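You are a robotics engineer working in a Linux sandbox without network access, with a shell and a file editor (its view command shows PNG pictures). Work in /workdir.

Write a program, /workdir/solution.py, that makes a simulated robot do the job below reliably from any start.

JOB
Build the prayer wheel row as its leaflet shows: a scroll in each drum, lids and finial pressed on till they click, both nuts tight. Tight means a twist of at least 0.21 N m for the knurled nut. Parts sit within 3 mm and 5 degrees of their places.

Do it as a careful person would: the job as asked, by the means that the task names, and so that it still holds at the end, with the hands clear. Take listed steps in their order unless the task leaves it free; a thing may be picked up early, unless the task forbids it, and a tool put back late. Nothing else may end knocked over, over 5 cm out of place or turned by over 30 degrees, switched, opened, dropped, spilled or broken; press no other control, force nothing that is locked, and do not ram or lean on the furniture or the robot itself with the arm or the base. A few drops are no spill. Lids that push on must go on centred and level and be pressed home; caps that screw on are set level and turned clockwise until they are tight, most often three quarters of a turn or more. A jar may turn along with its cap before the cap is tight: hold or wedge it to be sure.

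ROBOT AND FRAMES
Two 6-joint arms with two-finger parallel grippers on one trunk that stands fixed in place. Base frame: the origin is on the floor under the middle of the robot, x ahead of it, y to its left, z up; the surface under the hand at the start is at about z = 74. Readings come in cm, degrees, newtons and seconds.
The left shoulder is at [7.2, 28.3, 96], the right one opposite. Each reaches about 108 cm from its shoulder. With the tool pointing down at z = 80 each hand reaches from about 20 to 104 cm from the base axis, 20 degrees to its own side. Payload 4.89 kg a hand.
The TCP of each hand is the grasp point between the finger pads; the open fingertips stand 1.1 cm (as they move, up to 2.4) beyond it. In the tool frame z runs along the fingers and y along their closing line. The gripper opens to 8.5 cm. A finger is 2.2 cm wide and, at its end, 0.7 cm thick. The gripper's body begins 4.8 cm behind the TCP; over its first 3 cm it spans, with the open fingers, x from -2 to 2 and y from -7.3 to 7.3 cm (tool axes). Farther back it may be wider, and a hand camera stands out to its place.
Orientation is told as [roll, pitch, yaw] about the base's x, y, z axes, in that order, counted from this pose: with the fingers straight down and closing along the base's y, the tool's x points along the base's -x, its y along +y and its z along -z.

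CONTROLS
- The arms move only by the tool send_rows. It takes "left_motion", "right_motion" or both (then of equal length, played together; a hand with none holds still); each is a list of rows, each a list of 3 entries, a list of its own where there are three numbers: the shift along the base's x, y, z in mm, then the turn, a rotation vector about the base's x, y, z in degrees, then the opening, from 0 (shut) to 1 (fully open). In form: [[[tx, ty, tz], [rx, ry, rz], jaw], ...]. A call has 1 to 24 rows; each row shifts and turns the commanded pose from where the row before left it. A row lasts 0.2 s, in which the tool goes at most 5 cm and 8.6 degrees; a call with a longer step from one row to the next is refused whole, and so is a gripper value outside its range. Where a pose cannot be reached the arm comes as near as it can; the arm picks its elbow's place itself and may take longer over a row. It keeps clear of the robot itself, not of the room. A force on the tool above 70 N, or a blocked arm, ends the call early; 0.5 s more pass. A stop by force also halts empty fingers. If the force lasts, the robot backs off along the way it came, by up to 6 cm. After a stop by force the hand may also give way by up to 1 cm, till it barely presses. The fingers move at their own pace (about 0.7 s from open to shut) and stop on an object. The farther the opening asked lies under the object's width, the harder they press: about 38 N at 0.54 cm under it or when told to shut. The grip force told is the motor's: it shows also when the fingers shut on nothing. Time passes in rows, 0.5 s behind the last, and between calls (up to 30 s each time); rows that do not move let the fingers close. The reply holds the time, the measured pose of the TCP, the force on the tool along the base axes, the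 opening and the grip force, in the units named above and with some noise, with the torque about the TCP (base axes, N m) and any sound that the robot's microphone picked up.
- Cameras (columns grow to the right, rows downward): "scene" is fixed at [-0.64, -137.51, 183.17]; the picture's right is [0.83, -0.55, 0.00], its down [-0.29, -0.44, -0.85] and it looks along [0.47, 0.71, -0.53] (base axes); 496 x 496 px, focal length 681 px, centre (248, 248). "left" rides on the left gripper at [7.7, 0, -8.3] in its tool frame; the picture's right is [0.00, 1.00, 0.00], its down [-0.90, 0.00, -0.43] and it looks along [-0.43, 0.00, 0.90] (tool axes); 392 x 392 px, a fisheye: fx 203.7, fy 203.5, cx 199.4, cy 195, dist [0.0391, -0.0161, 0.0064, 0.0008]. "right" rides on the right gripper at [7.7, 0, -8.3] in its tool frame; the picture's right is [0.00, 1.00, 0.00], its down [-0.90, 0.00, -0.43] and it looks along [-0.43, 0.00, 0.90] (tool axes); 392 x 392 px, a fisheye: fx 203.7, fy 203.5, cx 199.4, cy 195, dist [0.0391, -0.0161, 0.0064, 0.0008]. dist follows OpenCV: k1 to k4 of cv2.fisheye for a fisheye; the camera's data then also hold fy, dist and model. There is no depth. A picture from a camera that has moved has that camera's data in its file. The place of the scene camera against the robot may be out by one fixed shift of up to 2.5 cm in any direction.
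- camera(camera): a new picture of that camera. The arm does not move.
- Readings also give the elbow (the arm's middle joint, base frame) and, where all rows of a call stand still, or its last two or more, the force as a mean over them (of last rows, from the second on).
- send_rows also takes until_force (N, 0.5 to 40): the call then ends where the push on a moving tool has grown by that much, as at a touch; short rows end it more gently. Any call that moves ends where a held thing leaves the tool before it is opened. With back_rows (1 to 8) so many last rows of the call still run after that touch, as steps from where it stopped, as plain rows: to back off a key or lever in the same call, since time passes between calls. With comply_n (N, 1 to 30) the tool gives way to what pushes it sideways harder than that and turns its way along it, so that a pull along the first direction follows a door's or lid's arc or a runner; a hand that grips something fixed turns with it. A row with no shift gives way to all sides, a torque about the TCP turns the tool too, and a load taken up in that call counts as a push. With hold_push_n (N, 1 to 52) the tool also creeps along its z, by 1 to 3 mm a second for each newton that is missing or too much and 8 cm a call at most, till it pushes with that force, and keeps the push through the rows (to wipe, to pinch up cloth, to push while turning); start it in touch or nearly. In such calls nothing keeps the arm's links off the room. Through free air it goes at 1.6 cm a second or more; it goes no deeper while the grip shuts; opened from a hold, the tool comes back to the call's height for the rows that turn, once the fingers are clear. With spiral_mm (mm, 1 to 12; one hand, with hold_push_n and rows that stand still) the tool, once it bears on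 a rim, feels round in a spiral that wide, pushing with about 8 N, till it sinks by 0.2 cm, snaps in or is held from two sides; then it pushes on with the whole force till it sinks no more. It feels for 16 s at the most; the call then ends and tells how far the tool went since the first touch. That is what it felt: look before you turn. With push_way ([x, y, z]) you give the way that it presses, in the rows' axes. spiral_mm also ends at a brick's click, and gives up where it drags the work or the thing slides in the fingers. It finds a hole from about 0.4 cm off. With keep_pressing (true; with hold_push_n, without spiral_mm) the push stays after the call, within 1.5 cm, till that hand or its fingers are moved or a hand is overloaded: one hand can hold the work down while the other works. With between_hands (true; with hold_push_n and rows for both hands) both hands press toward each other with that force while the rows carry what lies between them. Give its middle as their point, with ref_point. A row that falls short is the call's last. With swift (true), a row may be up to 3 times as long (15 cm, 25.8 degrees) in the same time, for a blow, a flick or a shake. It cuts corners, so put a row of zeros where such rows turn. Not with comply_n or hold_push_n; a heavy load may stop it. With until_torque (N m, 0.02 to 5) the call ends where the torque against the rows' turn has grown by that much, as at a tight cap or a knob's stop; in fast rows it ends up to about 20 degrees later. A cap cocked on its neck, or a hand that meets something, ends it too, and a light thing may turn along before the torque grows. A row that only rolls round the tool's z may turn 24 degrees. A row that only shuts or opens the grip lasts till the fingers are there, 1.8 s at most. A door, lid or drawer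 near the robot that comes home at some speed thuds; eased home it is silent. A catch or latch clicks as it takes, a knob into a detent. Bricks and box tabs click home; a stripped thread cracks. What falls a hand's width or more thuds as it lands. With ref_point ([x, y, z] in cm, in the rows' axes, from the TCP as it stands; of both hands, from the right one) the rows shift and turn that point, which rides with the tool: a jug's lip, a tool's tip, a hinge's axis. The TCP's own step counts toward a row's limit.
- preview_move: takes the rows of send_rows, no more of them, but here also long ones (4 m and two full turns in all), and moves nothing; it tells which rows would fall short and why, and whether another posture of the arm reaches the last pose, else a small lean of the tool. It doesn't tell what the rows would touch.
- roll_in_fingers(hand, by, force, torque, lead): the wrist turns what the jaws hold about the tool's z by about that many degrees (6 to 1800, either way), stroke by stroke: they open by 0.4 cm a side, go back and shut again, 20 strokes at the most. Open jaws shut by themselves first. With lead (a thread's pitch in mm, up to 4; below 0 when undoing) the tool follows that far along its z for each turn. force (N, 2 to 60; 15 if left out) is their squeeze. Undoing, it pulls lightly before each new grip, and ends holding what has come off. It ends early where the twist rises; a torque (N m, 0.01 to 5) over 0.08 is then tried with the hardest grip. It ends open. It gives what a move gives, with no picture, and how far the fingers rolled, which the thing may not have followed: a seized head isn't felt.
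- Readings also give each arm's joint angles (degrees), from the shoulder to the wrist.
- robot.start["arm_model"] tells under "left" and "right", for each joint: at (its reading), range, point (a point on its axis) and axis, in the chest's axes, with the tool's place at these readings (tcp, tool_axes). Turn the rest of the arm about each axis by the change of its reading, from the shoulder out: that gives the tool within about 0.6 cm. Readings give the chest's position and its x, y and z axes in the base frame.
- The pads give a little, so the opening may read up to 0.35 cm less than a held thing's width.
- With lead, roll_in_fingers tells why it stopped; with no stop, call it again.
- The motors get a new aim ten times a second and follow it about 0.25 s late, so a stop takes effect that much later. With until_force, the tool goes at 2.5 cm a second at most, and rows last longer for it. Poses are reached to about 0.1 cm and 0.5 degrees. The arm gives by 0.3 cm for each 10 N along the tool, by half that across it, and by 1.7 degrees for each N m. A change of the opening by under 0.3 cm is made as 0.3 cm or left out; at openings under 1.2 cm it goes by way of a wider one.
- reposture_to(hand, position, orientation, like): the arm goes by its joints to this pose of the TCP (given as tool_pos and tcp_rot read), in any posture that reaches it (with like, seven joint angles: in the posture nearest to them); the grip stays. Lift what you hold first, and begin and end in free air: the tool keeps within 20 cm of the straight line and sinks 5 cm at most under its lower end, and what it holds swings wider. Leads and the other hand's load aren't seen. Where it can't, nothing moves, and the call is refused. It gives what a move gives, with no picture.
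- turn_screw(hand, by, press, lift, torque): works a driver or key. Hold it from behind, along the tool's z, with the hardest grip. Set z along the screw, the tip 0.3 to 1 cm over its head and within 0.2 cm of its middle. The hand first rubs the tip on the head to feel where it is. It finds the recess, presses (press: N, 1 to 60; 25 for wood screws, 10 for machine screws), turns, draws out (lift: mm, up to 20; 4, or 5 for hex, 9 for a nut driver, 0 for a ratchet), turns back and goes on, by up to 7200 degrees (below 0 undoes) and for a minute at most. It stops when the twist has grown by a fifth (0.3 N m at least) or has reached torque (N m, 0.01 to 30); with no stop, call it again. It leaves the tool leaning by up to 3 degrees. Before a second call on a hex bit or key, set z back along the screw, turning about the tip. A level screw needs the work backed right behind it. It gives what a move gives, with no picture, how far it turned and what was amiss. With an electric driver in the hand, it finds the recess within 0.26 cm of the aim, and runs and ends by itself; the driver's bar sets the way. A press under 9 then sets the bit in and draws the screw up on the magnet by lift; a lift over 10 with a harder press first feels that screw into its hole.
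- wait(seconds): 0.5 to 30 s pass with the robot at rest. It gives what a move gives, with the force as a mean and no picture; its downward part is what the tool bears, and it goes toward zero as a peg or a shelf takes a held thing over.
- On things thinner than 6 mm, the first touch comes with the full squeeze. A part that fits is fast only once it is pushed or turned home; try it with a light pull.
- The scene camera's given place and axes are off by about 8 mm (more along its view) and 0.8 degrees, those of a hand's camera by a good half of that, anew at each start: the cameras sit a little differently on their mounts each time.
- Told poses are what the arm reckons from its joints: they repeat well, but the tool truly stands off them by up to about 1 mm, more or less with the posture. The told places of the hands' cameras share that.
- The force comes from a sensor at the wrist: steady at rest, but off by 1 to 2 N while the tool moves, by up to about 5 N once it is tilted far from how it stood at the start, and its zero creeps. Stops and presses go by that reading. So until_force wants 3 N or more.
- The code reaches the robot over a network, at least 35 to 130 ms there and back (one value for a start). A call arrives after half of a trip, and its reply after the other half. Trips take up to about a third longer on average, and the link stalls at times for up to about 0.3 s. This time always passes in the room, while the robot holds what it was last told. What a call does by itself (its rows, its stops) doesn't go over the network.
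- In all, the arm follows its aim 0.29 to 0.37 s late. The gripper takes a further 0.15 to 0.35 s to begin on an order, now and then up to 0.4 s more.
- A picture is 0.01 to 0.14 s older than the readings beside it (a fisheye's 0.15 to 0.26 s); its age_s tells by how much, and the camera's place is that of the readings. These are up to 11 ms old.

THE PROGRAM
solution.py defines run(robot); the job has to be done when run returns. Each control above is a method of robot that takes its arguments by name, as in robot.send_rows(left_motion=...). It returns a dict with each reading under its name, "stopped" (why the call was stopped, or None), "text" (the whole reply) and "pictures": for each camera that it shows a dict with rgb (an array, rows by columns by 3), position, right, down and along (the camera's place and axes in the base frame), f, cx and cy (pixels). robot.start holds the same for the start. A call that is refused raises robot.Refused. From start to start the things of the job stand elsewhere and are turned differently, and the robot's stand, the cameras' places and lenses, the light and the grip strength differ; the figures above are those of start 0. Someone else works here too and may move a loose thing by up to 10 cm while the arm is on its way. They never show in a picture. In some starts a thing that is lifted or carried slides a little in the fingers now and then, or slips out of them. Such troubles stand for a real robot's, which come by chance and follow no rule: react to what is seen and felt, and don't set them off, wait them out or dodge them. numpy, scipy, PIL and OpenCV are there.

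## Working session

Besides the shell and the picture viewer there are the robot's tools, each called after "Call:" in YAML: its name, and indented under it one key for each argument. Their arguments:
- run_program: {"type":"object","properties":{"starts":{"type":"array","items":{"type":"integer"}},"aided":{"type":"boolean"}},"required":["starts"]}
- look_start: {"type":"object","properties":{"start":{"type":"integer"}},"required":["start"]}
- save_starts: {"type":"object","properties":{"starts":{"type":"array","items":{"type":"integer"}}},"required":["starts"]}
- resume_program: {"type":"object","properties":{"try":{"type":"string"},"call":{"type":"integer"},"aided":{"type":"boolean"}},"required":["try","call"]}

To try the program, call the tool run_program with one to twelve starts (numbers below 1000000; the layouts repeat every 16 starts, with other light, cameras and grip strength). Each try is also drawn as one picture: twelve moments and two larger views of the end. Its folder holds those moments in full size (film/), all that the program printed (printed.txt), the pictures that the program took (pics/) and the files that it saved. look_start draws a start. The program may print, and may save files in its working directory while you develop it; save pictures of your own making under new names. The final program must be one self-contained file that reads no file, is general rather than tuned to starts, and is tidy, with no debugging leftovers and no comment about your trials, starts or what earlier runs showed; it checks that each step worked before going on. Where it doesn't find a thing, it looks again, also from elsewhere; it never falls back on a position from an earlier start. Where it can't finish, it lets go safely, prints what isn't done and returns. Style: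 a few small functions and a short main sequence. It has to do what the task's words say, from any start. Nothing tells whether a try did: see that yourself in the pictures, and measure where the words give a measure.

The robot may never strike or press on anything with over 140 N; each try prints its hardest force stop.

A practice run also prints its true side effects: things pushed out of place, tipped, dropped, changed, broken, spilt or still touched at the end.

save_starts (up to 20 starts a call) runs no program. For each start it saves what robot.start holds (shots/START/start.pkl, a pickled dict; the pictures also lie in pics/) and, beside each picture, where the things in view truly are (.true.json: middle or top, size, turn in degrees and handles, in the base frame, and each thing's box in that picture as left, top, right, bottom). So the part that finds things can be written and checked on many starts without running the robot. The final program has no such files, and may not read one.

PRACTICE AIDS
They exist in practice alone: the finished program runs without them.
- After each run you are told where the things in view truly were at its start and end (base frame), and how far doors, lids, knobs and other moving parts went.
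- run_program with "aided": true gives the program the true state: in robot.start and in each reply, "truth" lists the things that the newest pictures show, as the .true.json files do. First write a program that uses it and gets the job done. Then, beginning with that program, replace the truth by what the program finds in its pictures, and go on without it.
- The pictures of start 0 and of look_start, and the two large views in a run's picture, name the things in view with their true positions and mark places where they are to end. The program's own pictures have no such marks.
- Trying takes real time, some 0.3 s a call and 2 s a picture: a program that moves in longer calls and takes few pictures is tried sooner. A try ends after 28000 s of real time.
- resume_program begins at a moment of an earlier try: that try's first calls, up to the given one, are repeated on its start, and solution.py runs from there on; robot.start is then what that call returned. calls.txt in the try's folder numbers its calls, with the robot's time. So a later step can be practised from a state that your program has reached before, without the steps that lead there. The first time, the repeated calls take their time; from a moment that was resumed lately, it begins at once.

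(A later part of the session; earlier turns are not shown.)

```bash
cd /workdir && cat src/2*.py src/3*.py
```

```text
# ---------------------------------------------------------------- pictures

class View:
    """A hand camera's picture, with the mount's error (shift and rotation vector) taken out."""

    def __init__(self, picture, tool, opening, mount):
        self.picture, self.tool, self.opening = picture, tool, opening
        self.rgb = picture["rgb"]
        self.focal = np.array([picture["f"], picture["fy"]])
        self.centre = np.array([picture["cx"], picture["cy"]])
        self.aim(mount)

    def aim(self, mount):
        axes = np.array([self.picture[key] for key in ("right", "down", "along")]).T
        self.eye = self.picture["position"] + axes @ mount[:3]
        self.axes = axes @ Rotation.from_rotvec(mount[3:6]).as_matrix()

    def lens(self, angle):
        return np.polyval([*self.picture["dist"][::-1], 1], np.minimum(angle, 1.4) ** 2)

    def pixel(self, points):
        q = (points - self.eye) @ self.axes
        radius = norm(q[..., :2]) + 1e-9
        angle = np.arctan2(radius, q[..., 2])
        return self.centre + self.focal * q[..., :2] * (angle * self.lens(angle) / radius)[..., None]

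    def ground(self, pixels, height=TABLE):
        q = (pixels - self.centre) / self.focal
        angle = radius = norm(q)[..., None] + 1e-9
        for _ in range(5):
            angle = radius / self.lens(angle)
        ray = np.concatenate([q / radius * np.sin(angle), np.cos(angle)], -1) @ self.axes.T
        return self.eye + ray * (height - self.eye[2]) / np.minimum(ray[..., 2:], -1e-3)

    @cached_property
    def clear(self):
        """A mask of the picture without its dark corners, its border and the gripper."""
        mask = cv2.circle(np.zeros(self.rgb.shape[:2], np.uint8), np.int32(self.centre), 224, 1, -1)
        mask[[0, -1]] = mask[:, [0, -1]] = mask[int(self.centre[1]) + 135:] = 0
        y, z = self.opening / 2, fingertips(self.opening)
        for corners in ([(1.1, y, z), (1.1, y + 0.75, z), (1.1, y, z - 3.8), (1.4, y + 1.6, z - 3.8)],
                        [(1.4, y, z - 3.8), (1.4, y + 2.8, z - 3.8), (2, 0.5, -6), (2, 7.3, -6), (1.4, 11, -4)]):
            for side in (-1, 1):
                points = np.vstack([np.multiply(corners, (x, side, 1)) for x in (-1, 1)])
                cv2.fillConvexPoly(mask, cv2.convexHull(np.int32(self.pixel(apply(self.tool, points)) + 0.5)), 0)
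        return cv2.erode(mask, np.ones((5, 5))) > 0

    def shows(self, pixels):
        u, v = np.moveaxis(np.clip(pixels + 0.5, 0, len(self.clear) - 1).astype(int), -1, 0)
        return self.clear[v, u]

    @cached_property
    def lab(self):
        return cv2.GaussianBlur(cv2.cvtColor(self.rgb.astype(np.float32) / 255, cv2.COLOR_RGB2Lab), (0, 0), 0.7)

    @cached_property
    def relief(self):
        """The picture's edges, as they stand out from their surroundings."""
        contrast = norm(np.dstack(np.gradient(self.lab, axis=(0, 1))))
        contrast /= contrast + 4
        return (contrast - cv2.GaussianBlur(contrast, (0, 0), 4)) * self.clear

    @cached_property
    def colours(self):
        """How far each pixel is of each colour, judged against the table's wood."""
        level = np.log(self.rgb.astype(np.float32) + 8)
        tints = level @ np.array([(1, -1, 0), (0, 1, -1), (1 / 3, 1 / 3, 1 / 3)], np.float32).T
        near = tints[10:228:3, 30:360:3].reshape(-1, 3)
        near = near[near[:, 0] + near[:, 1] > 0.3]
        counts, (reds, yellows) = np.histogramdd(near[:, :2], 60, [(-0.2, 1)] * 2)
        row, column = np.unravel_index(cv2.GaussianBlur(counts, (0, 0), 1).argmax(), counts.shape)
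        wood = np.median(near[norm(near[:, :2] - (reds[row] + 0.01, yellows[column] + 0.01)) < 0.06], 0)
        red, yellow, light = np.moveaxis(tints - wood, -1, 0)
        _, patches, stats, _ = cv2.connectedComponentsWithStats(np.uint8(light > 0.3))
        glint = (patches > 0) & (stats[patches, cv2.CC_STAT_AREA] < 2000) & (red < -0.05)
        grades = dict(
            wood=(0.09 - np.hypot(red, yellow)) / 0.04,
            red=(red - 0.2 * yellow - 0.18) / 0.12,
            gold=np.max([np.minimum(yellow - 0.2, yellow - 1.3 * red - 0.1) / 0.2,
                         np.minimum(-red - 0.1, yellow - 0.8 * red - 0.02) / 0.1, glint - 0.5], 0),
            dark=np.min([-light - 1.5 * yellow - 0.38, 0.1 - light, 0.35 - red], 0) / 0.12,
            white=np.min([-red - 0.1, -yellow - 0.15, light + 0.3], 0) / 0.1)
        return {name: cv2.morphologyEx(np.float32(np.clip(grade + 0.5, 0, 1)), cv2.MORPH_CLOSE, np.ones((3, 3)))
                for name, grade in grades.items()}


def sample(image, pixels, method=cv2.INTER_LINEAR):
    pixels = pixels.astype(np.float32)
    return cv2.remap(image, pixels[..., 0], pixels[..., 1], method)


def level_grid(low, high, cell, height=TABLE):
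    x, y = np.meshgrid(np.arange(low[0], high[0], cell), np.arange(low[1], high[1], cell))
    return np.stack([x, y, np.full_like(x, height)], -1)


def grain(view, grid):
    """The table's wood grain, laid flat on the grid; zero where something else shows."""
    light = sample(view.rgb, view.pixel(grid), cv2.INTER_CUBIC).astype(np.float32).sum(2)
    level = np.log(light + 10)
    fine = cv2.GaussianBlur(level, (0, 0), 1.2) - cv2.GaussianBlur(level, (0, 0), 5)
    other = (np.abs(fine) > 0.08) | (light < 0.5 * np.median(light[light > 30])) | (light > 740)
    return fine * (cv2.dilate(other.astype(np.uint8), np.ones((9, 9))) == 0)


def match_grain(first, second, reach, half=24):
    """Yields (row, column, shift) for patches of one grain picture that are found in the other."""
    places = range(half + reach, len(first) - half - reach, 32)
    for row, column in itertools.product(places, places):
        patch = first[row - half:row + half + 1, column - half:column + half + 1]
        wide = half + reach
        around = second[row - wide:row + wide + 1, column - wide:column + wide + 1]
        if (patch == 0).mean() > 0.05 or (around == 0).mean() > 0.2:
            continue
        likeness = cv2.matchTemplate(around, patch, cv2.TM_CCOEFF_NORMED)
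        _, best, _, (u, v) = cv2.minMaxLoc(likeness)
        if best > 0.6 and 0 < min(u, v) and max(u, v) < 2 * reach:
            tops = [(a - c) / (2 * (a - 2 * b + c) - 1e-9)
                    for a, b, c in (likeness[v, u - 1:u + 2], likeness[v - 1:v + 2, u])]
            yield row, column, np.array([u - reach + tops[0], v - reach + tops[1], 0])


def find_mount(views, middle):
    """The camera mount's error, such that the wood grain agrees between the views."""
    mount, cell = np.zeros(6), 0.1
    grid = level_grid(middle[:2] - 22, middle[:2] + 22, cell)
    for reach in (28, 8, 4):
        grains, pairs = [grain(view, grid) for view in views], []
        for i, j in itertools.combinations(range(len(views)), 2):
            found = [(grid[r, c], grid[r, c] + cell * shift)
                     for r, c, shift in match_grain(grains[i], grains[j], reach)]
            if found:
                here, there = np.swapaxes(found, 0, 1)
                pairs.append((views[i], views[i].pixel(here), views[j], views[j].pixel(there)))

        def misfit(trial):
            for view in views:
                view.aim(trial)
            gaps = [(a.ground(p) - b.ground(q))[:, :2].ravel() for a, p, b, q in pairs]
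            return np.concatenate(gaps + [trial * (0.03, 0.03, 0.03, 2, 2, 2)])

        mount = least_squares(misfit, mount, loss="soft_l1", f_scale=0.004 * reach).x
        gaps = np.abs(misfit(mount))
    return mount, np.count_nonzero(gaps < 0.05) > max(200, 0.6 * len(gaps))




# ---------------------------------------------------------------- finding things

ON_TABLE = np.eye(6)[[0, 1, 5]]


def twisted(thing, twist):
    """The thing shifted by the first half of the twist and turned about its middle by the second."""
    turn = Rotation.from_rotvec(twist[3:]).as_matrix()
    return Thing(thing.kind, pose_at(thing.middle + twist[:3], turn) @ shifted(thing.pose, -thing.middle))


def facing(views, point, most=8):
    """The views that show a point, nearest first."""
    shown = [view for view in views if view.shows(view.pixel(point))]
    return sorted(shown, key=lambda view: norm(view.eye - point))[:most]


class Edges:
    """A thing's edge points in one view: pixels, normals, and how the pixels follow each freedom."""

    def __init__(self, thing, view, others, freedoms):
        points, tangents = thing.edges(view.eye)
        shown = view.shows(view.pixel(points))
        for other in others:
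            shown &= ~other.hides(points, view.eye)
        points, tangents = points[shown], tangents[shown]
        self.view, self.pixels = view, view.pixel(points)
        self.normals = unit(view.pixel(points + 0.02 * tangents) - self.pixels)[:, ::-1] * (1, -1)
        ways = [f[:3] + np.cross(f[3:], points - thing.middle) for f in freedoms]
        self.follow = np.stack([view.pixel(points + 1e-3 * way) - self.pixels for way in ways], 1) / 1e-3

    def contrast(self, shifts):
        """The change of colour across each point, for several shifts of it."""
        places, half = self.pixels[:, None] + shifts, self.normals[:, None] / 2
        change = np.subtract(*(sample(self.view.lab, places + side, cv2.INTER_CUBIC) for side in (half, -half)))
        return np.sqrt(np.einsum("ijk,ijk->ij", change, change))


def edges_in(views, thing, others, freedoms):
    return [edges for edges in (Edges(thing, view, others, freedoms) for view in views) if len(edges.pixels)]


def search(thing, views, spans, others, freedoms=ON_TABLE):
    """The thing at the best of a grid of twists within the spans."""
    count = (41, 21, 11)[np.count_nonzero(spans) - 1]
    tries = np.array(list(itertools.product(*(np.linspace(-span, span, count if span else 1) for span in spans))))
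    scores = -1e-3 * norm(tries)
    for edges in edges_in(views, thing, others, freedoms):
        for some in np.array_split(np.arange(len(tries)), count):
            contrast = edges.contrast(tries[some] @ edges.follow)
            scores[some] += np.sum(contrast / (contrast + 8), 0)
    return twisted(thing, tries[scores.argmax()] @ freedoms)


def fit(thing, views, others, freedoms=ON_TABLE, reaches=(2, 1.5, 1.2), doubt=0.45):
    """The thing, moved so that its edges lie on those in the views, and the share of them that do."""
    for reach in reaches:
        rows, offsets = [np.zeros((0, len(freedoms) + 2))], np.linspace(-reach, reach, 25)
        for edges in edges_in(views, thing, others, freedoms):
            contrast = edges.contrast(edges.normals[:, None] * offsets[:, None])
            gap, peak = offsets[contrast.argmax(1)], contrast.max(1)
            slope = np.sum(edges.follow * edges.normals[:, None], 2)
            rows.append(np.column_stack([slope, gap, (abs(gap) < reach) * peak / (peak + 4)]))
        rows, change = np.vstack(rows), np.zeros(len(freedoms))
        slopes, gaps, weights = rows[:, :-2], rows[:, -2], rows[:, -1]
        for _ in range(6):
            trust = weights / (1 + ((slopes @ change - gaps) / (0.4 * reach)) ** 2)
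            stiffness = slopes.T * trust @ slopes + np.eye(len(change)) / doubt ** 2
            change = np.linalg.solve(stiffness, slopes.T * trust @ gaps)
        thing = twisted(thing, change @ freedoms)
    return thing, trust.sum() / (len(trust) + 5)


def silhouette(thing, view):
    """Masks of a thing's body in a view, as it is and a little wider."""
    mask = np.zeros(view.rgb.shape[:2], np.uint8)
    for rims in itertools.pairwise(thing.kind.solids[0].rims):
        pixels = view.pixel(apply(thing.pose, np.vstack(rims)[:, :3]))
        cv2.fillConvexPoly(mask, cv2.convexHull(np.round(16 * pixels).astype(np.int32)), 1, shift=4)
    return mask > 0, cv2.dilate(mask, np.ones((5, 5))) > 0


def likeness(thing, views, others):
    """How much more of the thing's colour lies within its outline than just outside, up to 1."""
    inner, outer = [[0]], [[0]]
    for view in views:
        if not any(other.hides(thing.middle[None], view.eye)[0] for other in others):
            (body, wider), colour = silhouette(thing, view), view.colours[thing.kind.colour]
            inner.append(colour[view.clear & body])
            outer.append(colour[view.clear & wider & ~body])
    return np.concatenate(inner).mean() - np.concatenate(outer).mean()


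def has_slid(load, before, after):
    """Whether a held thing stands elsewhere in the second of two views from its hand."""
    _, mask = silhouette(Thing(load.kind, before.tool @ load.pose), before)
    match = cv2.matchTemplate(np.pad(after.relief, 20), before.relief * mask, cv2.TM_CCORR)
    return match[19:22, 19:22].max() < 0.85 * match.max()


def settle(thing, views, others):
    """A roughly placed thing on the table, fitted to the views."""
    if thing.kind.round:
        return fit(search(thing, views, (0.4, 0.4, 0.25) if thing.tilt % 180 else (0.7, 0.7, 0), others), views, others)
    freedoms = np.array([[*thing.pose[:3, 0], 0, 0, 0], [*thing.pose[:3, 1], 0, 0, 0], ON_TABLE[2]])
    across = 0.35 * thing.kind.size[1]
    for spans in ((0, across, 0.05), (4, 0, 0), (0.6, 0.4 * across, 0.04), (0.3, 0.25, 0.015)):
        thing = search(thing, views, spans, others, freedoms)
    return fit(thing, views, others)


def confirm(guesses, views, known, strictness=1.0):
    """The guesses that the views bear out, fitted to them; best first."""
    rated, found = [], []
    for guess in guesses:
        shown, least = facing(views, guess.middle), strictness * guess.kind.likeness
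        if likeness(guess, shown, known) > 0.6 * least:
            thing, share = settle(guess, shown, known)
            if share > 0.15 and likeness(thing, shown, known) > least:
                rated.append((share + likeness(thing, shown, known), thing))
    for _, thing in sorted(rated, key=lambda pair: -pair[0]):
        if not thing.meets(known + found):
            found.append(thing)
    return found


def within(outline, point, margin):
    return cv2.pointPolygonTest(outline, (float(point[0]), float(point[1])), True) > margin


class Survey:
    """What some views show over a stretch of the table."""

    CELL = 0.25

    def __init__(self, views, low, high, outline):
        self.views, self.grid, self.maps = views, level_grid(low, high, self.CELL), {}
        self.outline = self.table_corners() if outline is None else outline

    def map(self, colour, height):
        """For each place at a height, the share of the views that show a colour there."""
        if height not in self.maps:
            points, total, sums = self.grid + Z * height, 1e-7, 0
            for view in self.views:
                pixels = view.pixel(points)
                weight = view.shows(pixels) * (20 / norm(points - view.eye)) ** 3
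                sums += sample(np.dstack(list(view.colours.values())), pixels) * weight[..., None]
                total += weight
            self.maps[height] = dict(zip(view.colours, np.float32(np.moveaxis(sums, -1, 0) / total)))
        return self.maps[height][colour]

    def table_corners(self):
        wood = cv2.morphologyEx(np.uint8(self.map("wood", 0) > 0.5), cv2.MORPH_OPEN, np.ones((9, 9)))
        contours, _ = cv2.findContours(wood, cv2.RETR_EXTERNAL, cv2.CHAIN_APPROX_SIMPLE)
        if not contours:
            raise Trouble("the table does not show")
        columns, rows = cv2.convexHull(max(contours, key=cv2.contourArea))[:, 0].T
        return np.float32(self.grid[rows, columns, :2])

    def guesses(self, kind, tilt, known):
        """Things of a kind, resting at a tilt, where the maps look like their sections; best first."""
        things = [kind.resting((0, 0), yaw, tilt) for yaw in kind.yaws(tilt, 20 if kind.round else 4)]
        body = apply(things[0].pose, np.vstack(kind.solids[0].rims)[:, :3]) - Z * TABLE
        reach = np.ceil(norm(body[:, :2]).max()) + 1
        patch = level_grid((-reach, -reach), (reach + 0.01, reach + 0.01), self.CELL)
        heights = [h for h in (0.8, 2.2, 4.5, 8) if body[:, 2].min() < h < body[:, 2].max()][::2 - kind.round]
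        scores = np.zeros((len(things), *self.grid.shape[:2]), np.float32)
        for (score, thing), height in itertools.product(zip(scores, things), heights):
            inside, wider = (thing.contains(patch + Z * height, margin) for margin in (0, 0.7))
            kernel = inside / inside.sum() - 0.7 * (wider & ~inside) / (wider & ~inside).sum()
            score += cv2.filter2D(self.map(kind.colour, height), -1, kernel, borderType=cv2.BORDER_CONSTANT)
        best = scores.max(0) / len(heights)
        peaks = zip(*np.nonzero((best == cv2.dilate(best, np.ones((13, 13)))) & (best > 0.25)))
        guesses = (Thing(kind, shifted(things[scores[:, r, c].argmax()].pose, self.grid[r, c] - Z * TABLE))
                   for r, c in sorted(peaks, key=lambda peak: -best[peak]))
        return [thing for thing in guesses
                if within(self.outline, thing.middle, min(kind.size[1], 4)) and not thing.meets(known)]

    def find(self, kind, known):
        """The things of a kind that rest in their usual way, apart from the known things; best first."""
        def is_nut(thing):
            views = facing(self.views, thing.middle)
            return settle(Thing(NUT, thing.pose), views, known)[1] > fit(thing, views, known)[1] - 0.05

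        found = confirm(self.guesses(kind, kind.tilts[0], known)[:kind.count + 12], self.views, known)
        return [thing for thing in found if kind is not COLLAR or not is_nut(thing)]

    def find_fallen(self, kind, known, strictness):
        """The things of a kind that rest in any way, apart from the known things; best first."""
        places, guesses = [], [guess for tilt in kind.tilts for guess in self.guesses(kind, tilt, known)[:5]]
        for guess in guesses:
            if kind.round and all(norm((guess.middle - place)[:2]) > 1 for place in places):
                places.append(guess.middle)
        for place, tilt in itertools.product(places, kind.tilts):
            views, span = facing(self.views, place, 4), 0.5 * kind.size[0] + 0.3
            things = [search(kind.resting(place, yaw, tilt), views, (span, span, 0), known)
                      for yaw in kind.yaws(tilt, 15)]
            guesses += sorted(things, key=lambda thing: -likeness(thing, views, known))[:6]
        return confirm(guesses, self.views, known, strictness)
```

```bash
cd /workdir && cat src/5*.py src/6*.py
```

```text
# ---------------------------------------------------------------- arms

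class Arm:
    """One arm: its kinematics (elbow up, wrist unflipped), its moves and its camera."""

    UPPER, FORE, OFFSET, WRIST, TOOL = 42.5, 39.2, 13.3, 10.0, 24.2

    def __init__(self, robot, name):
        self.robot, self.name, self.reply = robot, name, robot.start
        self.side = 1 if name == "left" else -1
        self.shoulder = np.add(robot.start["chest position"], robot.start["arm_model"][name]["point"][0])
        self.home = pose_at(self.shoulder + (28, 22 * self.side, 16), DOWN)
        self.mount, self.jaw, self.load, self.clicks = np.zeros(6), 1.0, None, 0

    def reading(self, key):
        return self.reply[f"{self.name}_{key}"]

    @property
    def pose(self):
        turn = Rotation.from_euler("xyz", self.reading("tcp_rot"), degrees=True).as_matrix()
        return pose_at(self.reading("tool_pos"), turn @ DOWN)

    def wrist(self, point, axis):
        """The wrist's centre, the axis of the last joint but one, and the elbow's axis."""
        centre = point - self.TOOL * axis
        out = (centre - self.shoulder)[:2]
        angle = np.arctan2(out[1], out[0]) + self.side * np.arcsin(min(1, self.OFFSET / norm(out)))
        across = np.array([-np.sin(angle), np.cos(angle), 0])
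        return centre, unit(np.cross(axis, across)), across

    def roll(self, pose):
        """The last joint's angle."""
        _, ahead, _ = self.wrist(pose[:3, 3], pose[:3, 2])
        return np.degrees(np.arctan2(pose[:3, 1] @ ahead, -pose[:3, 0] @ ahead))

    def forearm_end(self, pose):
        centre, ahead, across = self.wrist(pose[:3, 3], pose[:3, 2])
        return centre - self.WRIST * ahead + self.side * self.OFFSET * across

    def spare(self, pose):
        """How much reach is left at a pose."""
        return self.UPPER + self.FORE - norm(self.forearm_end(pose) - self.shoulder)

    def reaches(self, pose, spare=0.6, roll=165):
        _, _, across = self.wrist(pose[:3, 3], pose[:3, 2])
        return spare < self.spare(pose) < 52 and abs(self.roll(pose)) < roll and abs(across @ pose[:3, 2]) < 0.88

    def raised(self, pose, height, spare=0.6):
        """The pose at another height, drawn in towards the shoulder as far as the reach asks."""
        pose = shifted(pose, Z * (height - pose[2, 3]))
        while self.spare(pose) < spare:
            pose = shifted(pose, 0.2 * unit((self.shoulder - pose[:3, 3]) * (1, 1, 0)))
        return pose

    def balls(self, pose, opening):
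        """Centres and radii of balls that stand for the hand, the wrist and the forearm."""
        centre, ahead, _ = self.wrist(pose[:3, 3], pose[:3, 2])
        knee, end, hand = centre - self.WRIST * ahead, self.forearm_end(pose), hand_balls(opening)
        line = unit(self.shoulder - end)
        span = min(norm(self.shoulder - end), self.UPPER + self.FORE)
        cosine = (self.FORE ** 2 + span ** 2 - self.UPPER ** 2) / (2 * self.FORE * span)
        elbow = end + self.FORE * (cosine * line + np.sqrt(max(0, 1 - cosine ** 2)) * unit(Z - line[2] * line))
        links = np.vstack([np.linspace(centre, knee, 3), np.linspace(knee, end, 3), np.linspace(end, elbow, 8)])
        return np.vstack([apply(pose, hand[:, :3]), links]), np.r_[hand[:, 3], [5.5] * 7, [4.5] * 7]

    def order(self, control, **arguments):
        """Calls a control that moves this arm; returns why it stopped early, or None."""
        try:
            self.reply = getattr(self.robot, control)(**arguments)
        except self.robot.Refused as refusal:
            raise Trouble(f"{control} was refused ({refusal})") from refusal
        self.clicks += any(sound in str(self.reply.get("heard")) for sound in ("snap", "click"))
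        return self.reply["stopped"]

    def play(self, steps, **options):
        """Sends (shift, turn) steps; returns why the arm stopped early, or None."""
        rows = [[[10 * float(v) for v in shift], [float(v) for v in turn], self.jaw] for shift, turn in steps]
        for first in range(0, len(rows), 24):
            if stopped := self.order("send_rows", **{f"{self.name}_motion": rows[first:first + 24]}, **options):
                return stopped
        return None

    def rest(self, rows, **options):
        return self.play([STILL] * rows, **options)

    @property
    def opening(self):
        return self.reading("opening")

    @property
    def holding(self):
        return self.load is not None and self.opening > 8.5 * self.jaw + 0.2

    @property
    def carried(self):
        return Thing(self.load.kind, self.pose @ self.load.pose)

    def grip(self, jaw):
        self.jaw = jaw
        self.rest(3)

    def lower(self, depth, force):
        """Goes straight down till a touch; returns whether there was one."""
        count = int(np.ceil(depth / 0.25))
        return count > 0 and bool(self.play([(-Z * depth / count, 0 * Z)] * count + [STILL], until_force=force))

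    def rise(self, height):
        self.move(self.raised(self.pose, self.pose[2, 3] + height, 0.2), pace=2.5)

    def between(self, start, end, share):
        """A pose on the straight way between two, with the last joint turning within its range."""
        point, axis = ((1 - share) * start[:3, [3, 2]] + share * end[:3, [3, 2]]).T
        axis = unit(axis)
        _, ahead, _ = self.wrist(point, axis)
        x = spin(axis, (1 - share) * self.roll(start) + share * self.roll(end)) @ -ahead
        return self.raised(pose_at(point, np.column_stack([x, np.cross(axis, x), axis])), point[2], 0.1)

    def way(self, poses, pace):
        """A way through some poses, in steps that fit into rows."""
        way = [poses[0]]
        for start, end in itertools.pairwise(poses):
            for count in itertools.count(int(norm(end[:3, 3] - start[:3, 3]) / pace) + 1, 2):
                part = [self.between(start, end, share) for share in np.linspace(0, 1, count + 1)]
                steps = norm(np.array([difference(a, b) for a, b in itertools.pairwise(part)]))
                if np.all(steps < (4.9, 8.3)):
                    break
            way += part[1:]
        return way

    def move(self, *poses, pace=3.5):
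        """Goes through the poses in free air and comes to rest at the last."""
        for _ in range(3):
            way, poses = self.way([self.pose, *poses], pace), poses[-1:]
            if self.play([difference(a, b) for a, b in itertools.pairwise(way)] + [STILL] * 2):
                break
            if norm(self.pose[:3, 3] - way[-1][:3, 3]) < 0.6:
                return
        raise Trouble(f"the {self.name} arm was stopped on its way")

    def look(self):
        picture = self.robot.camera(camera=self.name)["pictures"][self.name]
        return View(picture, self.pose, self.opening, self.mount)

    def look_from(self, point, turn):
        self.move(self.raised(pose_at(point, turn), point[2]))
        return self.look()

    def calibrate(self, middle):
        """Finds the camera's true place on the hand from views of the table around a point."""
        views = []
        for turns in (((110, 0, 0), (55, 0, 22), (0, 22, 0), (0, -22, 0), (-55, 0, 22), (-110, 0, 0)),
                      ((-70, 20, 0), (-20, 0, -22), (20, 0, 22), (70, 20, 0))):
            views += [self.look_from(middle + Z * 21, tool_turn(*turn)) for turn in turns]
            for view in views:
                view.aim(np.zeros(6))
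            self.mount, agrees = find_mount(views, middle)
            if agrees:
                return views
        raise Trouble(f"the {self.name} camera could not be calibrated")




# ---------------------------------------------------------------- planning

GAPE = 1.3  # how much wider than a part the fingers open
LOOK = 7.0  # how far over a part the hand stops to look


class Room:
    """The room that is left to one arm between the things and the other arm."""

    def __init__(self, arm, things, other_arm):
        self.arm = arm
        self.tree = cKDTree(np.vstack([0 * Z] + [apply(thing.pose, thing.kind.skin) for thing in things]))
        self.others = other_arm.balls(other_arm.home, 8.5)

    def clearance(self, pose, opening, load=None):
        """The smallest gap at a pose, as a multiple of the gap that is needed."""
        centres, radii = self.arm.balls(pose, opening)
        gaps = np.minimum(self.tree.query(centres, distance_upper_bound=12)[0],
                          np.where(radii > 0.5, centres[:, 2] - TABLE, 99))
        gaps = np.minimum(gaps, (cdist(centres, self.others[0]) - self.others[1] - 3).min(1))
        least = np.min((gaps - radii) / (0.25 + 0.15 * radii))
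        if load is not None:
            least = min(least, self.tree.query(apply(pose @ load.pose, load.kind.hull[::3]))[0].min() / 0.6)
        return least

    def best(self, poses, opening, rise=LOOK):
        """The cost and the pose of the best of some poses to come down to from so far above."""
        best = np.inf, None
        for pose in poses:
            if self.arm.reaches(pose) and self.arm.reaches(shifted(pose, Z * rise)):
                least = 4
                for height in np.linspace(0, 1, 5) ** 1.5 * rise:
                    least = min(least, self.clearance(shifted(pose, Z * height), opening))
                    if least < 1:
                        break
                cost = 2 / least + abs(self.arm.roll(pose)) / 900 + 0.4 / self.arm.spare(pose)
                if least >= 1 and cost < best[0]:
                    best = cost, pose
        return best

    def allows(self, pose, opening):
        return opening <= 8.5 and self.best([pose], opening)[1] is not None

    def route(self, goal):
        """Poses that lead over the things to a goal."""
        arm, start, routes = self.arm, self.arm.pose, []
        hang = max(2.5, start[2, 3] - apply(arm.carried.pose, arm.load.kind.hull)[:, 2].min()) if arm.load else 2.5
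        for extra, back in itertools.product((0, 5, 12), (0, 12, 25)):
            height = max(start[2, 3], goal[2, 3], TABLE + 17 + hang + extra)
            up, over = arm.raised(start, height), arm.raised(goal, height)
            via = [shifted(pose, -X * back) for pose in (up, over) if back and pose[0, 3] - back > 40]
            least = min(self.clearance(pose, arm.opening, arm.load) if arm.reaches(pose, 0, 170) else 0
                        for pose in arm.way([up, *via, over], 3.5))
            routes.append((least, [up, *via, over, goal]))
            if least > 3:
                break
        least, poses = max(routes, key=lambda route: route[0])
        if least < 0.7:
            raise Trouble(f"there is no free way for the {arm.name} arm")
        return poses


def grip_on(step, pitch, bite=None):
    """The tool's pose in a part's frame, closing along its y, with the pads' lower corner near its axis."""
    turn, side = tool_turn(0, pitch), np.clip(-pitch / 15, -1, 1) * 0.55
    height = (bite or step.bite) + (1.1 - abs(side)) * abs(np.sin(np.radians(pitch)))
    return pose_at(Z * height - turn @ (side, 0, fingertips(step.width)), turn)


def level(tool):
    """Whether the fingers' closing line is level."""
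    return abs(tool[2, 1]) < 0.05


def off_table(tool, width):
    """The tool's pose, raised as far as the fingertips need."""
    tips = np.array([(x, y * width / 2, fingertips(width)) for x in (-1.1, 1.1) for y in (-1, 1)])
    return shifted(tool, Z * max(0, TABLE + 0.15 - apply(tool, tips)[:, 2].min()))


def turned_round(kind, pose, grip):
    """The tool's poses for all the ways in which a part can be turned without it showing."""
    return [pose @ pose_at(0 * Z, spin(Z, yaw)) @ grip for yaw in range(0, 360, 10 if kind.round else 180)]


def grasps(step, thing, pitch):
    """The poses in which the tool can take a thing from the table to put it on."""
    poses = [pose for pose in turned_round(step.kind, thing.pose, grip_on(step, pitch)) if level(pose)]
    if not step.kind.round:
        pads = Z * (fingertips(step.width) - 0.5)
        poses += [pose @ pose_at(pads, spin(X, roll)) @ pose_at(-pads) for pose in poses for roll in (-10, 10)]
    return [off_table(pose, step.width) for pose in poses if pose[2, 2] < -0.55]


def waist_grasp(thing, skew, lean, roll):
    """The tool's pose and the width between the pads for taking a fallen thing round its waist."""
    waist = apply(thing.pose, thing.kind.waist)
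    turn = spin(Z, skew + heading(thing.pose[:, 1]) - 90) @ spin(Y, lean) @ tool_turn(roll)
    across = (apply(thing.pose, thing.kind.hull) - waist) @ turn[:, 1]
    width = np.ptp(across)
    tool = pose_at(waist + turn @ (0, across.min() + width / 2, 0.8 - fingertips(width)), turn)
    return off_table(tool, width), width


@dataclass
class Plan:
    step: Step
    arm: Arm
    thing: Thing
    width: float
    pick: np.ndarray
    put: np.ndarray
    place: float = None  # none if the thing is only set down elsewhere


class Planner:
    """Chooses arm, part, grasp and place for a step."""

    SWING = 105  # how far a part can be turned between lifting it and setting it down

    def __init__(self, bench, step):
        self.bench, self.step, self.kind = bench, step, step.kind
        self.room, self.pick, self.put = cache(bench.room), cache(self.pick), cache(self.put)
        self.destinations = cache(self.destinations)

    def pick(self, arm, thing, pitch):
        poses, room = list(filter(self.bench.untried, grasps(self.step, thing, pitch))), self.room(arm, thing)
        cost, pose = room.best(filter(level, poses), self.step.width + GAPE)
        if pose is None:
            cost, pose = room.best(itertools.filterfalse(level, poses), self.step.width + GAPE)
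            cost += 1
        return cost, pose

    def put(self, arm, place, pitch):
        step = self.step
        poses = turned_round(step.kind, self.bench.at(place, step.stop + 0.2), grip_on(step, pitch))
        return self.room(arm).best(poses, step.width + GAPE, step.tip - step.stop + 2)

    def direct(self, things):
        """The best plan that takes one of the things straight to one of the open places."""
        best, step = (np.inf, None), self.step
        things, places = [thing for thing in things if thing.tilt == self.kind.tilts[0]], self.bench.todo[self.kind]
        for lean, sign, arm, thing, place in itertools.product(step.leans, (1, -1), self.bench.arms, things, places):
            cost, pitch = step.leans.index(lean) / 2, sign * lean
            if cost + 1.1 < best[0] and self.pick(arm, thing, pitch)[0] < best[0]:
                (here, pick), (there, put) = self.pick(arm, thing, pitch), self.put(arm, place, pitch)
                if cost + here + there < best[0]:
                    best = cost + here + there, Plan(step, arm, thing, step.width, pick, put, place)
        return best[1]

    def holds(self, thing, turn):
        """Yields (arm, pick, width, grip) for lifting a thing that is to be tilted back by so much."""
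        leans, arms = sorted(range(-64, 65, 4), key=lambda lean: abs(lean - turn / 2)), self.bench.arms
        if thing.tilt == turn == 0:
            for lean, arm in itertools.product(leans, arms):
                if (pick := self.pick(arm, thing, lean)[1]) is not None:
                    yield arm, pick, self.step.width, np.linalg.inv(thing.pose) @ pick
            return
        alike = [thing] if thing.tilt % 180 else [self.kind.resting(thing.middle, yaw, thing.tilt)
                                                  for yaw in range(0, 360, 15)]
        skews = sorted(range(-90, 90, 15), key=abs) if thing.tilt % 180 and not turn else [0]
        for skew, lean, twin, roll in itertools.product(skews, leans, alike, (0, 180)):
            pick, width = waist_grasp(twin, skew, lean, roll)
            for arm in arms:
                if abs(lean - turn) < 65 and self.bench.untried(pick) and self.room(arm, thing).allows(pick, width + GAPE):
                    yield arm, pick, width, np.linalg.inv(twin.pose) @ pick

    def destinations(self, thing, tilt):
        """Some handy places, as (point, yaw), for a thing that is to rest at a tilt."""
        yaws = (180, 150, 210) if tilt % 180 else (0,) if self.kind.round else (90, 0)
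        handy = ((point, yaw) for point, yaw in self.bench.free_spots(thing, yaws, tilt)
                 if tilt != self.kind.tilts[0] or self.direct([self.kind.resting(point, yaw, tilt)]))
        return list(itertools.islice(handy, 10))

    def fetch(self, thing):
        """A plan that sets a thing down in a handier place, as near to its usual way of resting as can be."""
        kind = self.kind
        tilts = sorted(kind.tilts, key=lambda tilt: abs(tilt - kind.tilts[0]))
        for tilt in tilts[:tilts.index(thing.tilt) + 1]:
            turn = np.clip(thing.tilt - tilt, -self.SWING, self.SWING)
            spins = range(0, 360, 360 if tilt % 180 else 15 if kind.round else 180)
            for arm, pick, width, grip in self.holds(thing, turn) if thing.tilt - turn < tilt + 30 else ():
                for point, yaw in self.destinations(thing, tilt):
                    puts = (kind.resting(point, yaw + extra, thing.tilt - turn).pose @ grip for extra in spins)
                    _, put = self.room(arm, thing).best((off_table(put, width) for put in puts), width + GAPE)
                    if put is not None:
                        return Plan(self.step, arm, thing, width, pick, put)
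        return None


def plan_to_build(bench, step):
    """The next plan for a step: put a part on, else fetch one, else move a neighbour out of its way."""
    if not bench.todo[step.kind]:
        return None
    planner, things = Planner(bench, step), bench.parts(step.kind)
    if plan := planner.direct(things):
        return plan
    for thing in things + [other for thing in things for other in bench.neighbours(thing)]:
        if plan := Planner(bench, next(each for each in STEPS if each.kind is thing.kind)).fetch(thing):
            return plan
    raise Trouble(f"no {step.kind.name} can be {'reached' if things else 'found'}")


def plan_to_lay_out(bench, step):
    """A plan that moves a part now, if the row that is built before it would be in the way of taking it."""
    later, things = copy.copy(bench), bench.parts(step.kind)
    later.loose = things
    for earlier in STEPS[:STEPS.index(step)]:
        for place in earlier.places:
            later.base = Thing(later.base.kind.joined(earlier.kind, place, earlier.seat), later.base.pose)
    return Planner(bench, step).fetch(things[0]) if things and not Planner(later, step).direct(things) else None
```

```bash
cd /workdir && cat src/7*.py src/8*.py
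```

```text
# ---------------------------------------------------------------- the table and what is on it

LOOKOUTS = (((12, 14, 0), (12, 44, 0), (34, 44, 140), (34, 14, 130)),
            ((0, 32, 60), (22, 56, 100), (30, 30, 40), (22, 0, 90)))


class Bench:
    """The two arms and what they know of the things on the table."""

    def __init__(self, robot):
        self.arms = [Arm(robot, "left"), Arm(robot, "right")]
        self.middle = np.mean([arm.pose[:3, 3] for arm in self.arms], 0) * (1, 1, 0) + Z * TABLE
        self.base, self.table, self.fixed, self.loose = None, None, [], []
        self.todo = {step.kind: list(step.places) for step in STEPS}
        self.last_seen = self.middle  # where the part that was handled last was
        self.fresh = []               # parts that have just been seen from close by
        self.failed = []              # tool poses in which a grip has failed
        self.doubts = []

    @property
    def things(self):
        return [self.base] * bool(self.base) + self.fixed + self.loose

    def parts(self, kind):
        return [thing for thing in self.loose if thing.kind is kind]

    def missing(self, kind):
        return len(self.todo[kind]) - len(self.parts(kind))

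    def neighbours(self, thing):
        """The loose things close to a thing, nearest first."""
        gaps = {other: norm(apply(other.pose, other.kind.hull) - thing.middle).min() for other in self.loose}
        return [other for other in sorted(gaps, key=gaps.get) if other is not thing and gaps[other] < 7]

    def untried(self, tool):
        return all(np.any(norm(np.array(difference(tool, other))) > (1.5, 7)) for other in self.failed)

    def at(self, place, height):
        return self.base.pose @ pose_at((place, 0, height))

    def room(self, arm, apart=None):
        other, = (other for other in self.arms if other is not arm)
        return Room(arm, [thing for thing in self.things if thing is not apart], other)

    def free_spots(self, thing, yaws, tilt):
        """Yields (point, yaw) where a thing has room to rest, the handiest for both arms first."""
        tree, kind = self.room(self.arms[0], thing).tree, thing.kind
        spots = level_grid((40, -50), (self.base.point[0] - 8, 50), 3).reshape(-1, 3)
        costs = norm(spots - (60, 0, TABLE)) / 6 - np.minimum(tree.query(spots + Z)[0], 10)
        for point, yaw in itertools.product(spots[np.argsort(costs)], yaws):
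            free = tree.query(apply(kind.resting(point, yaw, tilt).pose, kind.hull))[0].min() > 2.5
            if free and within(self.table, point, kind.size[0] + 6):
                yield point, yaw

    def park(self, arm):
        if norm(arm.pose[:3, 3] - arm.home[:3, 3]) > 2:
            arm.move(*self.room(arm).route(arm.home))

    def travel(self, arm, goal):
        """Takes a hand over the things to a goal, with the other hand out of the way."""
        for other in self.arms:
            if other is not arm:
                self.park(other)
        arm.move(*self.room(arm).route(goal))

    def survey(self, views, lookouts):
        """Adds views of the whole table to the given ones."""
        for arm, (x, y, yaw) in itertools.product(self.arms, lookouts):
            arm.jaw = 1.0
            pose = arm.raised(pose_at(self.middle + (x, y * arm.side, 0), tool_turn(-yaw * arm.side)), TABLE + 28)
            if arm.reaches(pose, 0):
                self.travel(arm, pose)
                views.append(arm.look())
        return Survey(views, self.middle[:2] - (25, 80), self.middle[:2] + (72, 80), self.table)

    def take_stock(self):
        """Calibrates the cameras and finds the base, the leaflet and the parts."""
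        views = []
        for arm in self.arms:
            self.travel(arm, arm.raised(arm.pose, TABLE + 28))
            views += arm.calibrate(self.middle + (10, 22 * arm.side, 0))
        for lookouts in LOOKOUTS:
            survey = self.survey(views, lookouts)
            if self.base is None:
                self.find_base(survey)
            for kind in filter(self.missing, KIT):
                self.loose += survey.find(kind, self.things)[:self.missing(kind)]
            if self.base and not any(map(self.missing, KIT)):
                return
        if self.base is None:
            raise Trouble("the base or its leaflet is not to be seen")

    def find_base(self, survey):
        bases = survey.find(BASE, [])[:1]
        leaflets = survey.find(LEAFLET, bases)[:1]
        if bases and leaflets:
            self.base, self.table = bases[0], survey.outline
            self.fixed = leaflets + [Thing(CLEAT, self.base.pose @ pose_at((x, y, 0)))
                                     for x in (-14.35, 14.35) for y in (-3.9, 3.9)]

    def viewpoints(self, arm, point):
        """The tool's poses for slanting views of a point on the table, with nothing in between."""
        room, poses = self.room(arm), []
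        for yaw in range(-135, 136, 15):
            for offset, pitch in (((-6, 0, 12), -20), ((-5, 0, 19), -10), ((0, 0, 15), 15)):
                pose = pose_at(point, spin(Z, yaw)) @ pose_at(offset, tool_turn(0, pitch))
                hidden = any(thing.hides(point[None] + 2 * Z, apply(pose, CAMERA))[0] for thing in self.things)
                if (pitch > 0 or not hidden) and room.allows(pose, 8.5):
                    poses.append(pose)
                    break
        return poses

    def inspect(self, point, kind):
        """Looks at a place from three sides and finds missing parts of a kind there, however they rest."""
        point = point * (1, 1, 0) + Z * TABLE
        choices = {arm: self.viewpoints(arm, point) for arm in self.arms}
        arm = max(choices, key=lambda arm: min(len(choices[arm]), 12) - norm(arm.pose[:3, 3] - point) / 20)
        poses, views, arm.jaw = choices[arm], [], 1.0
        for pose in poses[::max(1, (len(poses) - 1) // 2)][:3]:
            self.travel(arm, pose)
            views.append(arm.look())
        if not views:
            return
        for thing in [thing for thing in self.loose if norm(thing.middle - point) < 9]:
            if likeness(thing, facing(views, thing.middle), [other for other in self.things if other is not thing]) < 0.25:
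                self.loose.remove(thing)
        survey, self.fresh = Survey(views, point[:2] - 13, point[:2] + 13, self.table), []
        for each in sorted(filter(self.missing, KIT), key=lambda each: each is not kind):
            found = survey.find_fallen(each, self.things, 0.9)[:self.missing(each)]
            self.loose += found
            self.fresh += found

    def find_missing(self, kind):
        """Looks for the missing parts of a kind where one was last seen, then all over the table."""
        self.inspect(self.last_seen, kind)
        views = []
        for lookouts in LOOKOUTS:
            suspects = self.survey(views, lookouts).find_fallen(kind, self.things, 0.5) if self.missing(kind) else []
            for suspect in suspects[:3]:
                if self.missing(kind):
                    self.inspect(suspect.middle, kind)


# ---------------------------------------------------------------- handling a part

def held_as(tool, thing):
    """The thing in the tool's frame, as the pads centre and align it."""
    pose = np.linalg.inv(tool) @ thing.pose
    return Thing(thing.kind, pose_at(pose[:3, 3] * (1, 0, 1), spin(Y, heading(pose[[2, 0], 2]))))


def foot_height(arm):
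    return arm.carried.point[2] - TABLE


def check_grip(arm):
    if not arm.holding:
        raise Trouble(f"the {arm.load.kind.name} is not in the fingers")


def let_go(arm, rise):
    if arm.load:
        arm.grip(min(1.0, (arm.opening + GAPE) / 8.5))
    arm.load = None
    arm.rise(rise)


def look_at(bench, arm, thing):
    """Finds a loose thing anew from close by and takes it off the list."""
    bench.loose.remove(thing)
    bench.last_seen = thing.middle
    for found in confirm([thing], [arm.look()], bench.things) + [thing] * (thing in bench.fresh):
        if norm(found.middle - thing.middle) < 1:
            return found
    raise Trouble(f"the {thing.kind.name} is not where it was")


def pick_up(bench, plan):
    """Grips a part and lifts it; returns a view of it in the fingers."""
    arm, step = plan.arm, plan.step
    arm.jaw = (plan.width + GAPE) / 8.5
    bench.travel(arm, shifted(plan.pick, Z * LOOK))
    thing = look_at(bench, arm, plan.thing)
    pick = thing.pose @ np.linalg.inv(plan.thing.pose) @ plan.pick
    arm.move(shifted(pick, Z * (LOOK - 1)))
    arm.lower(arm.pose[2, 3] - pick[2, 3], 6)
    if arm.pose[2, 3] < pick[2, 3] + 0.3:
        arm.grip(step.jaw)
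        arm.load = held_as(arm.pose, thing)
    if not arm.holding or plan.place is not None and abs(arm.opening - step.width) > 0.35:
        bench.failed.append(plan.pick)
        let_go(arm, LOOK)
        raise Trouble(f"the {step.kind.name} was not gripped")
    view = arm.look()
    thing, _ = fit(arm.carried, [view], bench.things, ON_TABLE[:2], doubt=0.05)
    arm.load = Thing(step.kind, np.linalg.inv(arm.pose) @ thing.pose)
    arm.rise(LOOK)
    return view


def set_down(bench, arm, pose):
    """Sets the held part down on the table, with the tool at about the given pose."""
    bench.travel(arm, shifted(pose, Z * LOOK))
    check_grip(arm)
    arm.lower(LOOK + 0.5, 4)
    bench.last_seen = arm.carried.middle
    let_go(arm, LOOK)


def line_up(bench, plan, gripped):
    """Brings the held part just over its rod, pegs or pin."""
    arm, step = plan.arm, plan.step
    yaw = round(heading(plan.put[:, 1]) - heading(bench.base.pose[:, 1]), -1)

    def tool_at(height):
        return bench.at(plan.place, height) @ pose_at(0 * Z, spin(Z, yaw)) @ np.linalg.inv(arm.load.pose)

    bench.travel(arm, tool_at(step.tip + 1.5))
    check_grip(arm)
    view = arm.look()
    if has_slid(arm.load, gripped, view):
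        raise Trouble(f"the {step.kind.name} has slid in the fingers")
    freedoms = ON_TABLE * [[1], [1], [0.05]]
    bench.base, _ = fit(bench.base, [view], [arm.carried] + bench.loose, freedoms, (3, 2, 1.2), 0.03)
    arm.move(tool_at(step.tip + 0.9))
    arm.move(tool_at(step.tip + 0.5))


def thread(arm, step):
    """Takes the held part down its rod, pegs or pin, feeling for them where it catches."""
    depth = step.stop if step.stop > step.seat + 1 else step.stop - 0.5
    for _ in range(3):
        arm.lower(foot_height(arm) - depth, 5)
        if foot_height(arm) < step.seat - 0.4:
            raise Trouble(f"the {step.kind.name} does not meet its seat")
        if foot_height(arm) < step.stop + 0.25 or not arm.holding:
            return
        arm.rest(4, hold_push_n=8, spiral_mm=4, push_way=[0, 0, -1])
    raise Trouble(f"the {step.kind.name} does not go on")


def screw_tight(arm):
    """Runs a nut down its thread; returns whether it has come tight there."""
    rolled = 0
    for _ in range(5):
        stopped = arm.order("roll_in_fingers", hand=arm.name, by=720, force=20, torque=0.3, lead=1.0)
        rolled += abs(arm.reply["fingers rolled"])
        if "torque asked" in str(stopped):
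            return rolled > 720
    return False


def press(bench, step, arm, pose):
    """Presses a part down from above, harder and harder till it clicks."""
    clicks, arm.jaw = arm.clicks, (step.width + GAPE) / 8.5 if step.kind is LID else 0
    bench.travel(arm, shifted(pose, Z * LOOK))
    arm.move(shifted(pose, Z * 3))
    arm.lower(arm.pose[2, 3] - pose[2, 3], 6)
    arm.grip(0)
    for force in (20, 35, 50):
        if arm.clicks == clicks:
            arm.rest(8, hold_push_n=force)
    if step.kind is LID:
        arm.grip((step.width + GAPE) / 8.5)
    arm.rise(LOOK)
    return arm.clicks > clicks


def press_home(bench, plan):
    """Presses a part home with one hand or the other; returns whether it has clicked."""
    step = plan.step
    poses = turned_round(step.kind, bench.at(plan.place, step.seat + 0.3), grip_on(step, 0, step.press))
    for arm in sorted(bench.arms, key=lambda arm: arm is not plan.arm) * 2:
        _, pose = bench.room(arm).best(filter(bench.untried, poses), step.width + GAPE)
        with suppress(Trouble):
            if pose is not None and press(bench, step, arm, pose):
                return True
        bench.failed += [pose] * (pose is not None)
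    return False


def check_seat(bench, plan):
    """Looks whether a part is in its place and, if it does not show there, whether it lies beside it."""
    thing = Thing(plan.step.kind, bench.at(plan.place, plan.step.seat))
    arm = min(bench.arms, key=lambda arm: norm(arm.pose[:3, 3] - thing.middle))
    if likeness(thing, [arm.look()], []) > 0.1:
        return True
    bench.last_seen = thing.middle
    bench.find_missing(thing.kind)
    if not bench.missing(thing.kind):
        raise Trouble(f"the {thing.kind.name} has not stayed in its place")
    return False


def put_on(bench, plan, gripped):
    """Puts the held part in its place and makes it fast there."""
    arm, step, clicks = plan.arm, plan.step, plan.arm.clicks
    line_up(bench, plan, gripped)
    thread(arm, step)
    fast = step.kind is not NUT or screw_tight(arm)
    let_go(arm, step.tip + 2 - foot_height(arm))
    if step.press and arm.clicks == clicks:
        fast = press_home(bench, plan)
    if not (check_seat(bench, plan) and fast):
        bench.doubts.append(f"a {step.kind.name} may not be home")
    bench.todo[step.kind].remove(plan.place)
    bench.base = Thing(bench.base.kind.joined(step.kind, plan.place, step.seat), bench.base.pose)


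def empty_hand(bench, plan):
    """After a mishap, sets back a part that is still held, or notes where it was lost."""
    arm = plan.arm
    if arm.holding:
        arm.rise(max(1, plan.step.tip + 2 - foot_height(arm)))
        set_down(bench, arm, plan.pick)
    elif arm.load:
        bench.last_seen = arm.carried.middle
        let_go(arm, 3)


# ---------------------------------------------------------------- the job

def work(bench, step, next_plan):
    """Follows plans for a step till none is left, and makes up for mishaps."""
    plan, mishaps = None, 0
    for _ in range(30):
        try:
            if plan:
                empty_hand(bench, plan)
            if mishaps > 7:
                break
            for kind in filter(bench.missing, dict.fromkeys([plan.step.kind if plan else step.kind, step.kind])):
                bench.find_missing(kind)
            plan = next_plan(bench, step)
            if plan is None:
                return
            gripped = pick_up(bench, plan)
            if plan.place is None:
                set_down(bench, plan.arm, plan.put)
            else:
                put_on(bench, plan, gripped)
        except Trouble as trouble:
            print(f"Mishap: {trouble}.")
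            mishaps += 1
    raise Trouble(f"too many mishaps with the {step.kind.name}")


def clear_hands(bench):
    for arm in bench.arms:
        with suppress(Trouble):
            if arm.holding:
                arm.lower(foot_height(arm) + 0.5, 4)
                let_go(arm, LOOK)
            bench.park(arm)


def run(robot):
    bench = Bench(robot)
    try:
        bench.take_stock()
        work(bench, STEPS[-1], plan_to_lay_out)
        for step in STEPS:
            work(bench, step, plan_to_build)
    except Trouble as trouble:
        print(f"Giving up: {trouble}.")
    clear_hands(bench)
    left = [f"{len(places)} x {kind.name} not put on" for kind, places in bench.todo.items() if places] + bench.doubts
    print("Not done: " + "; ".join(left) + "." if left else "The prayer wheel row is built.")
```

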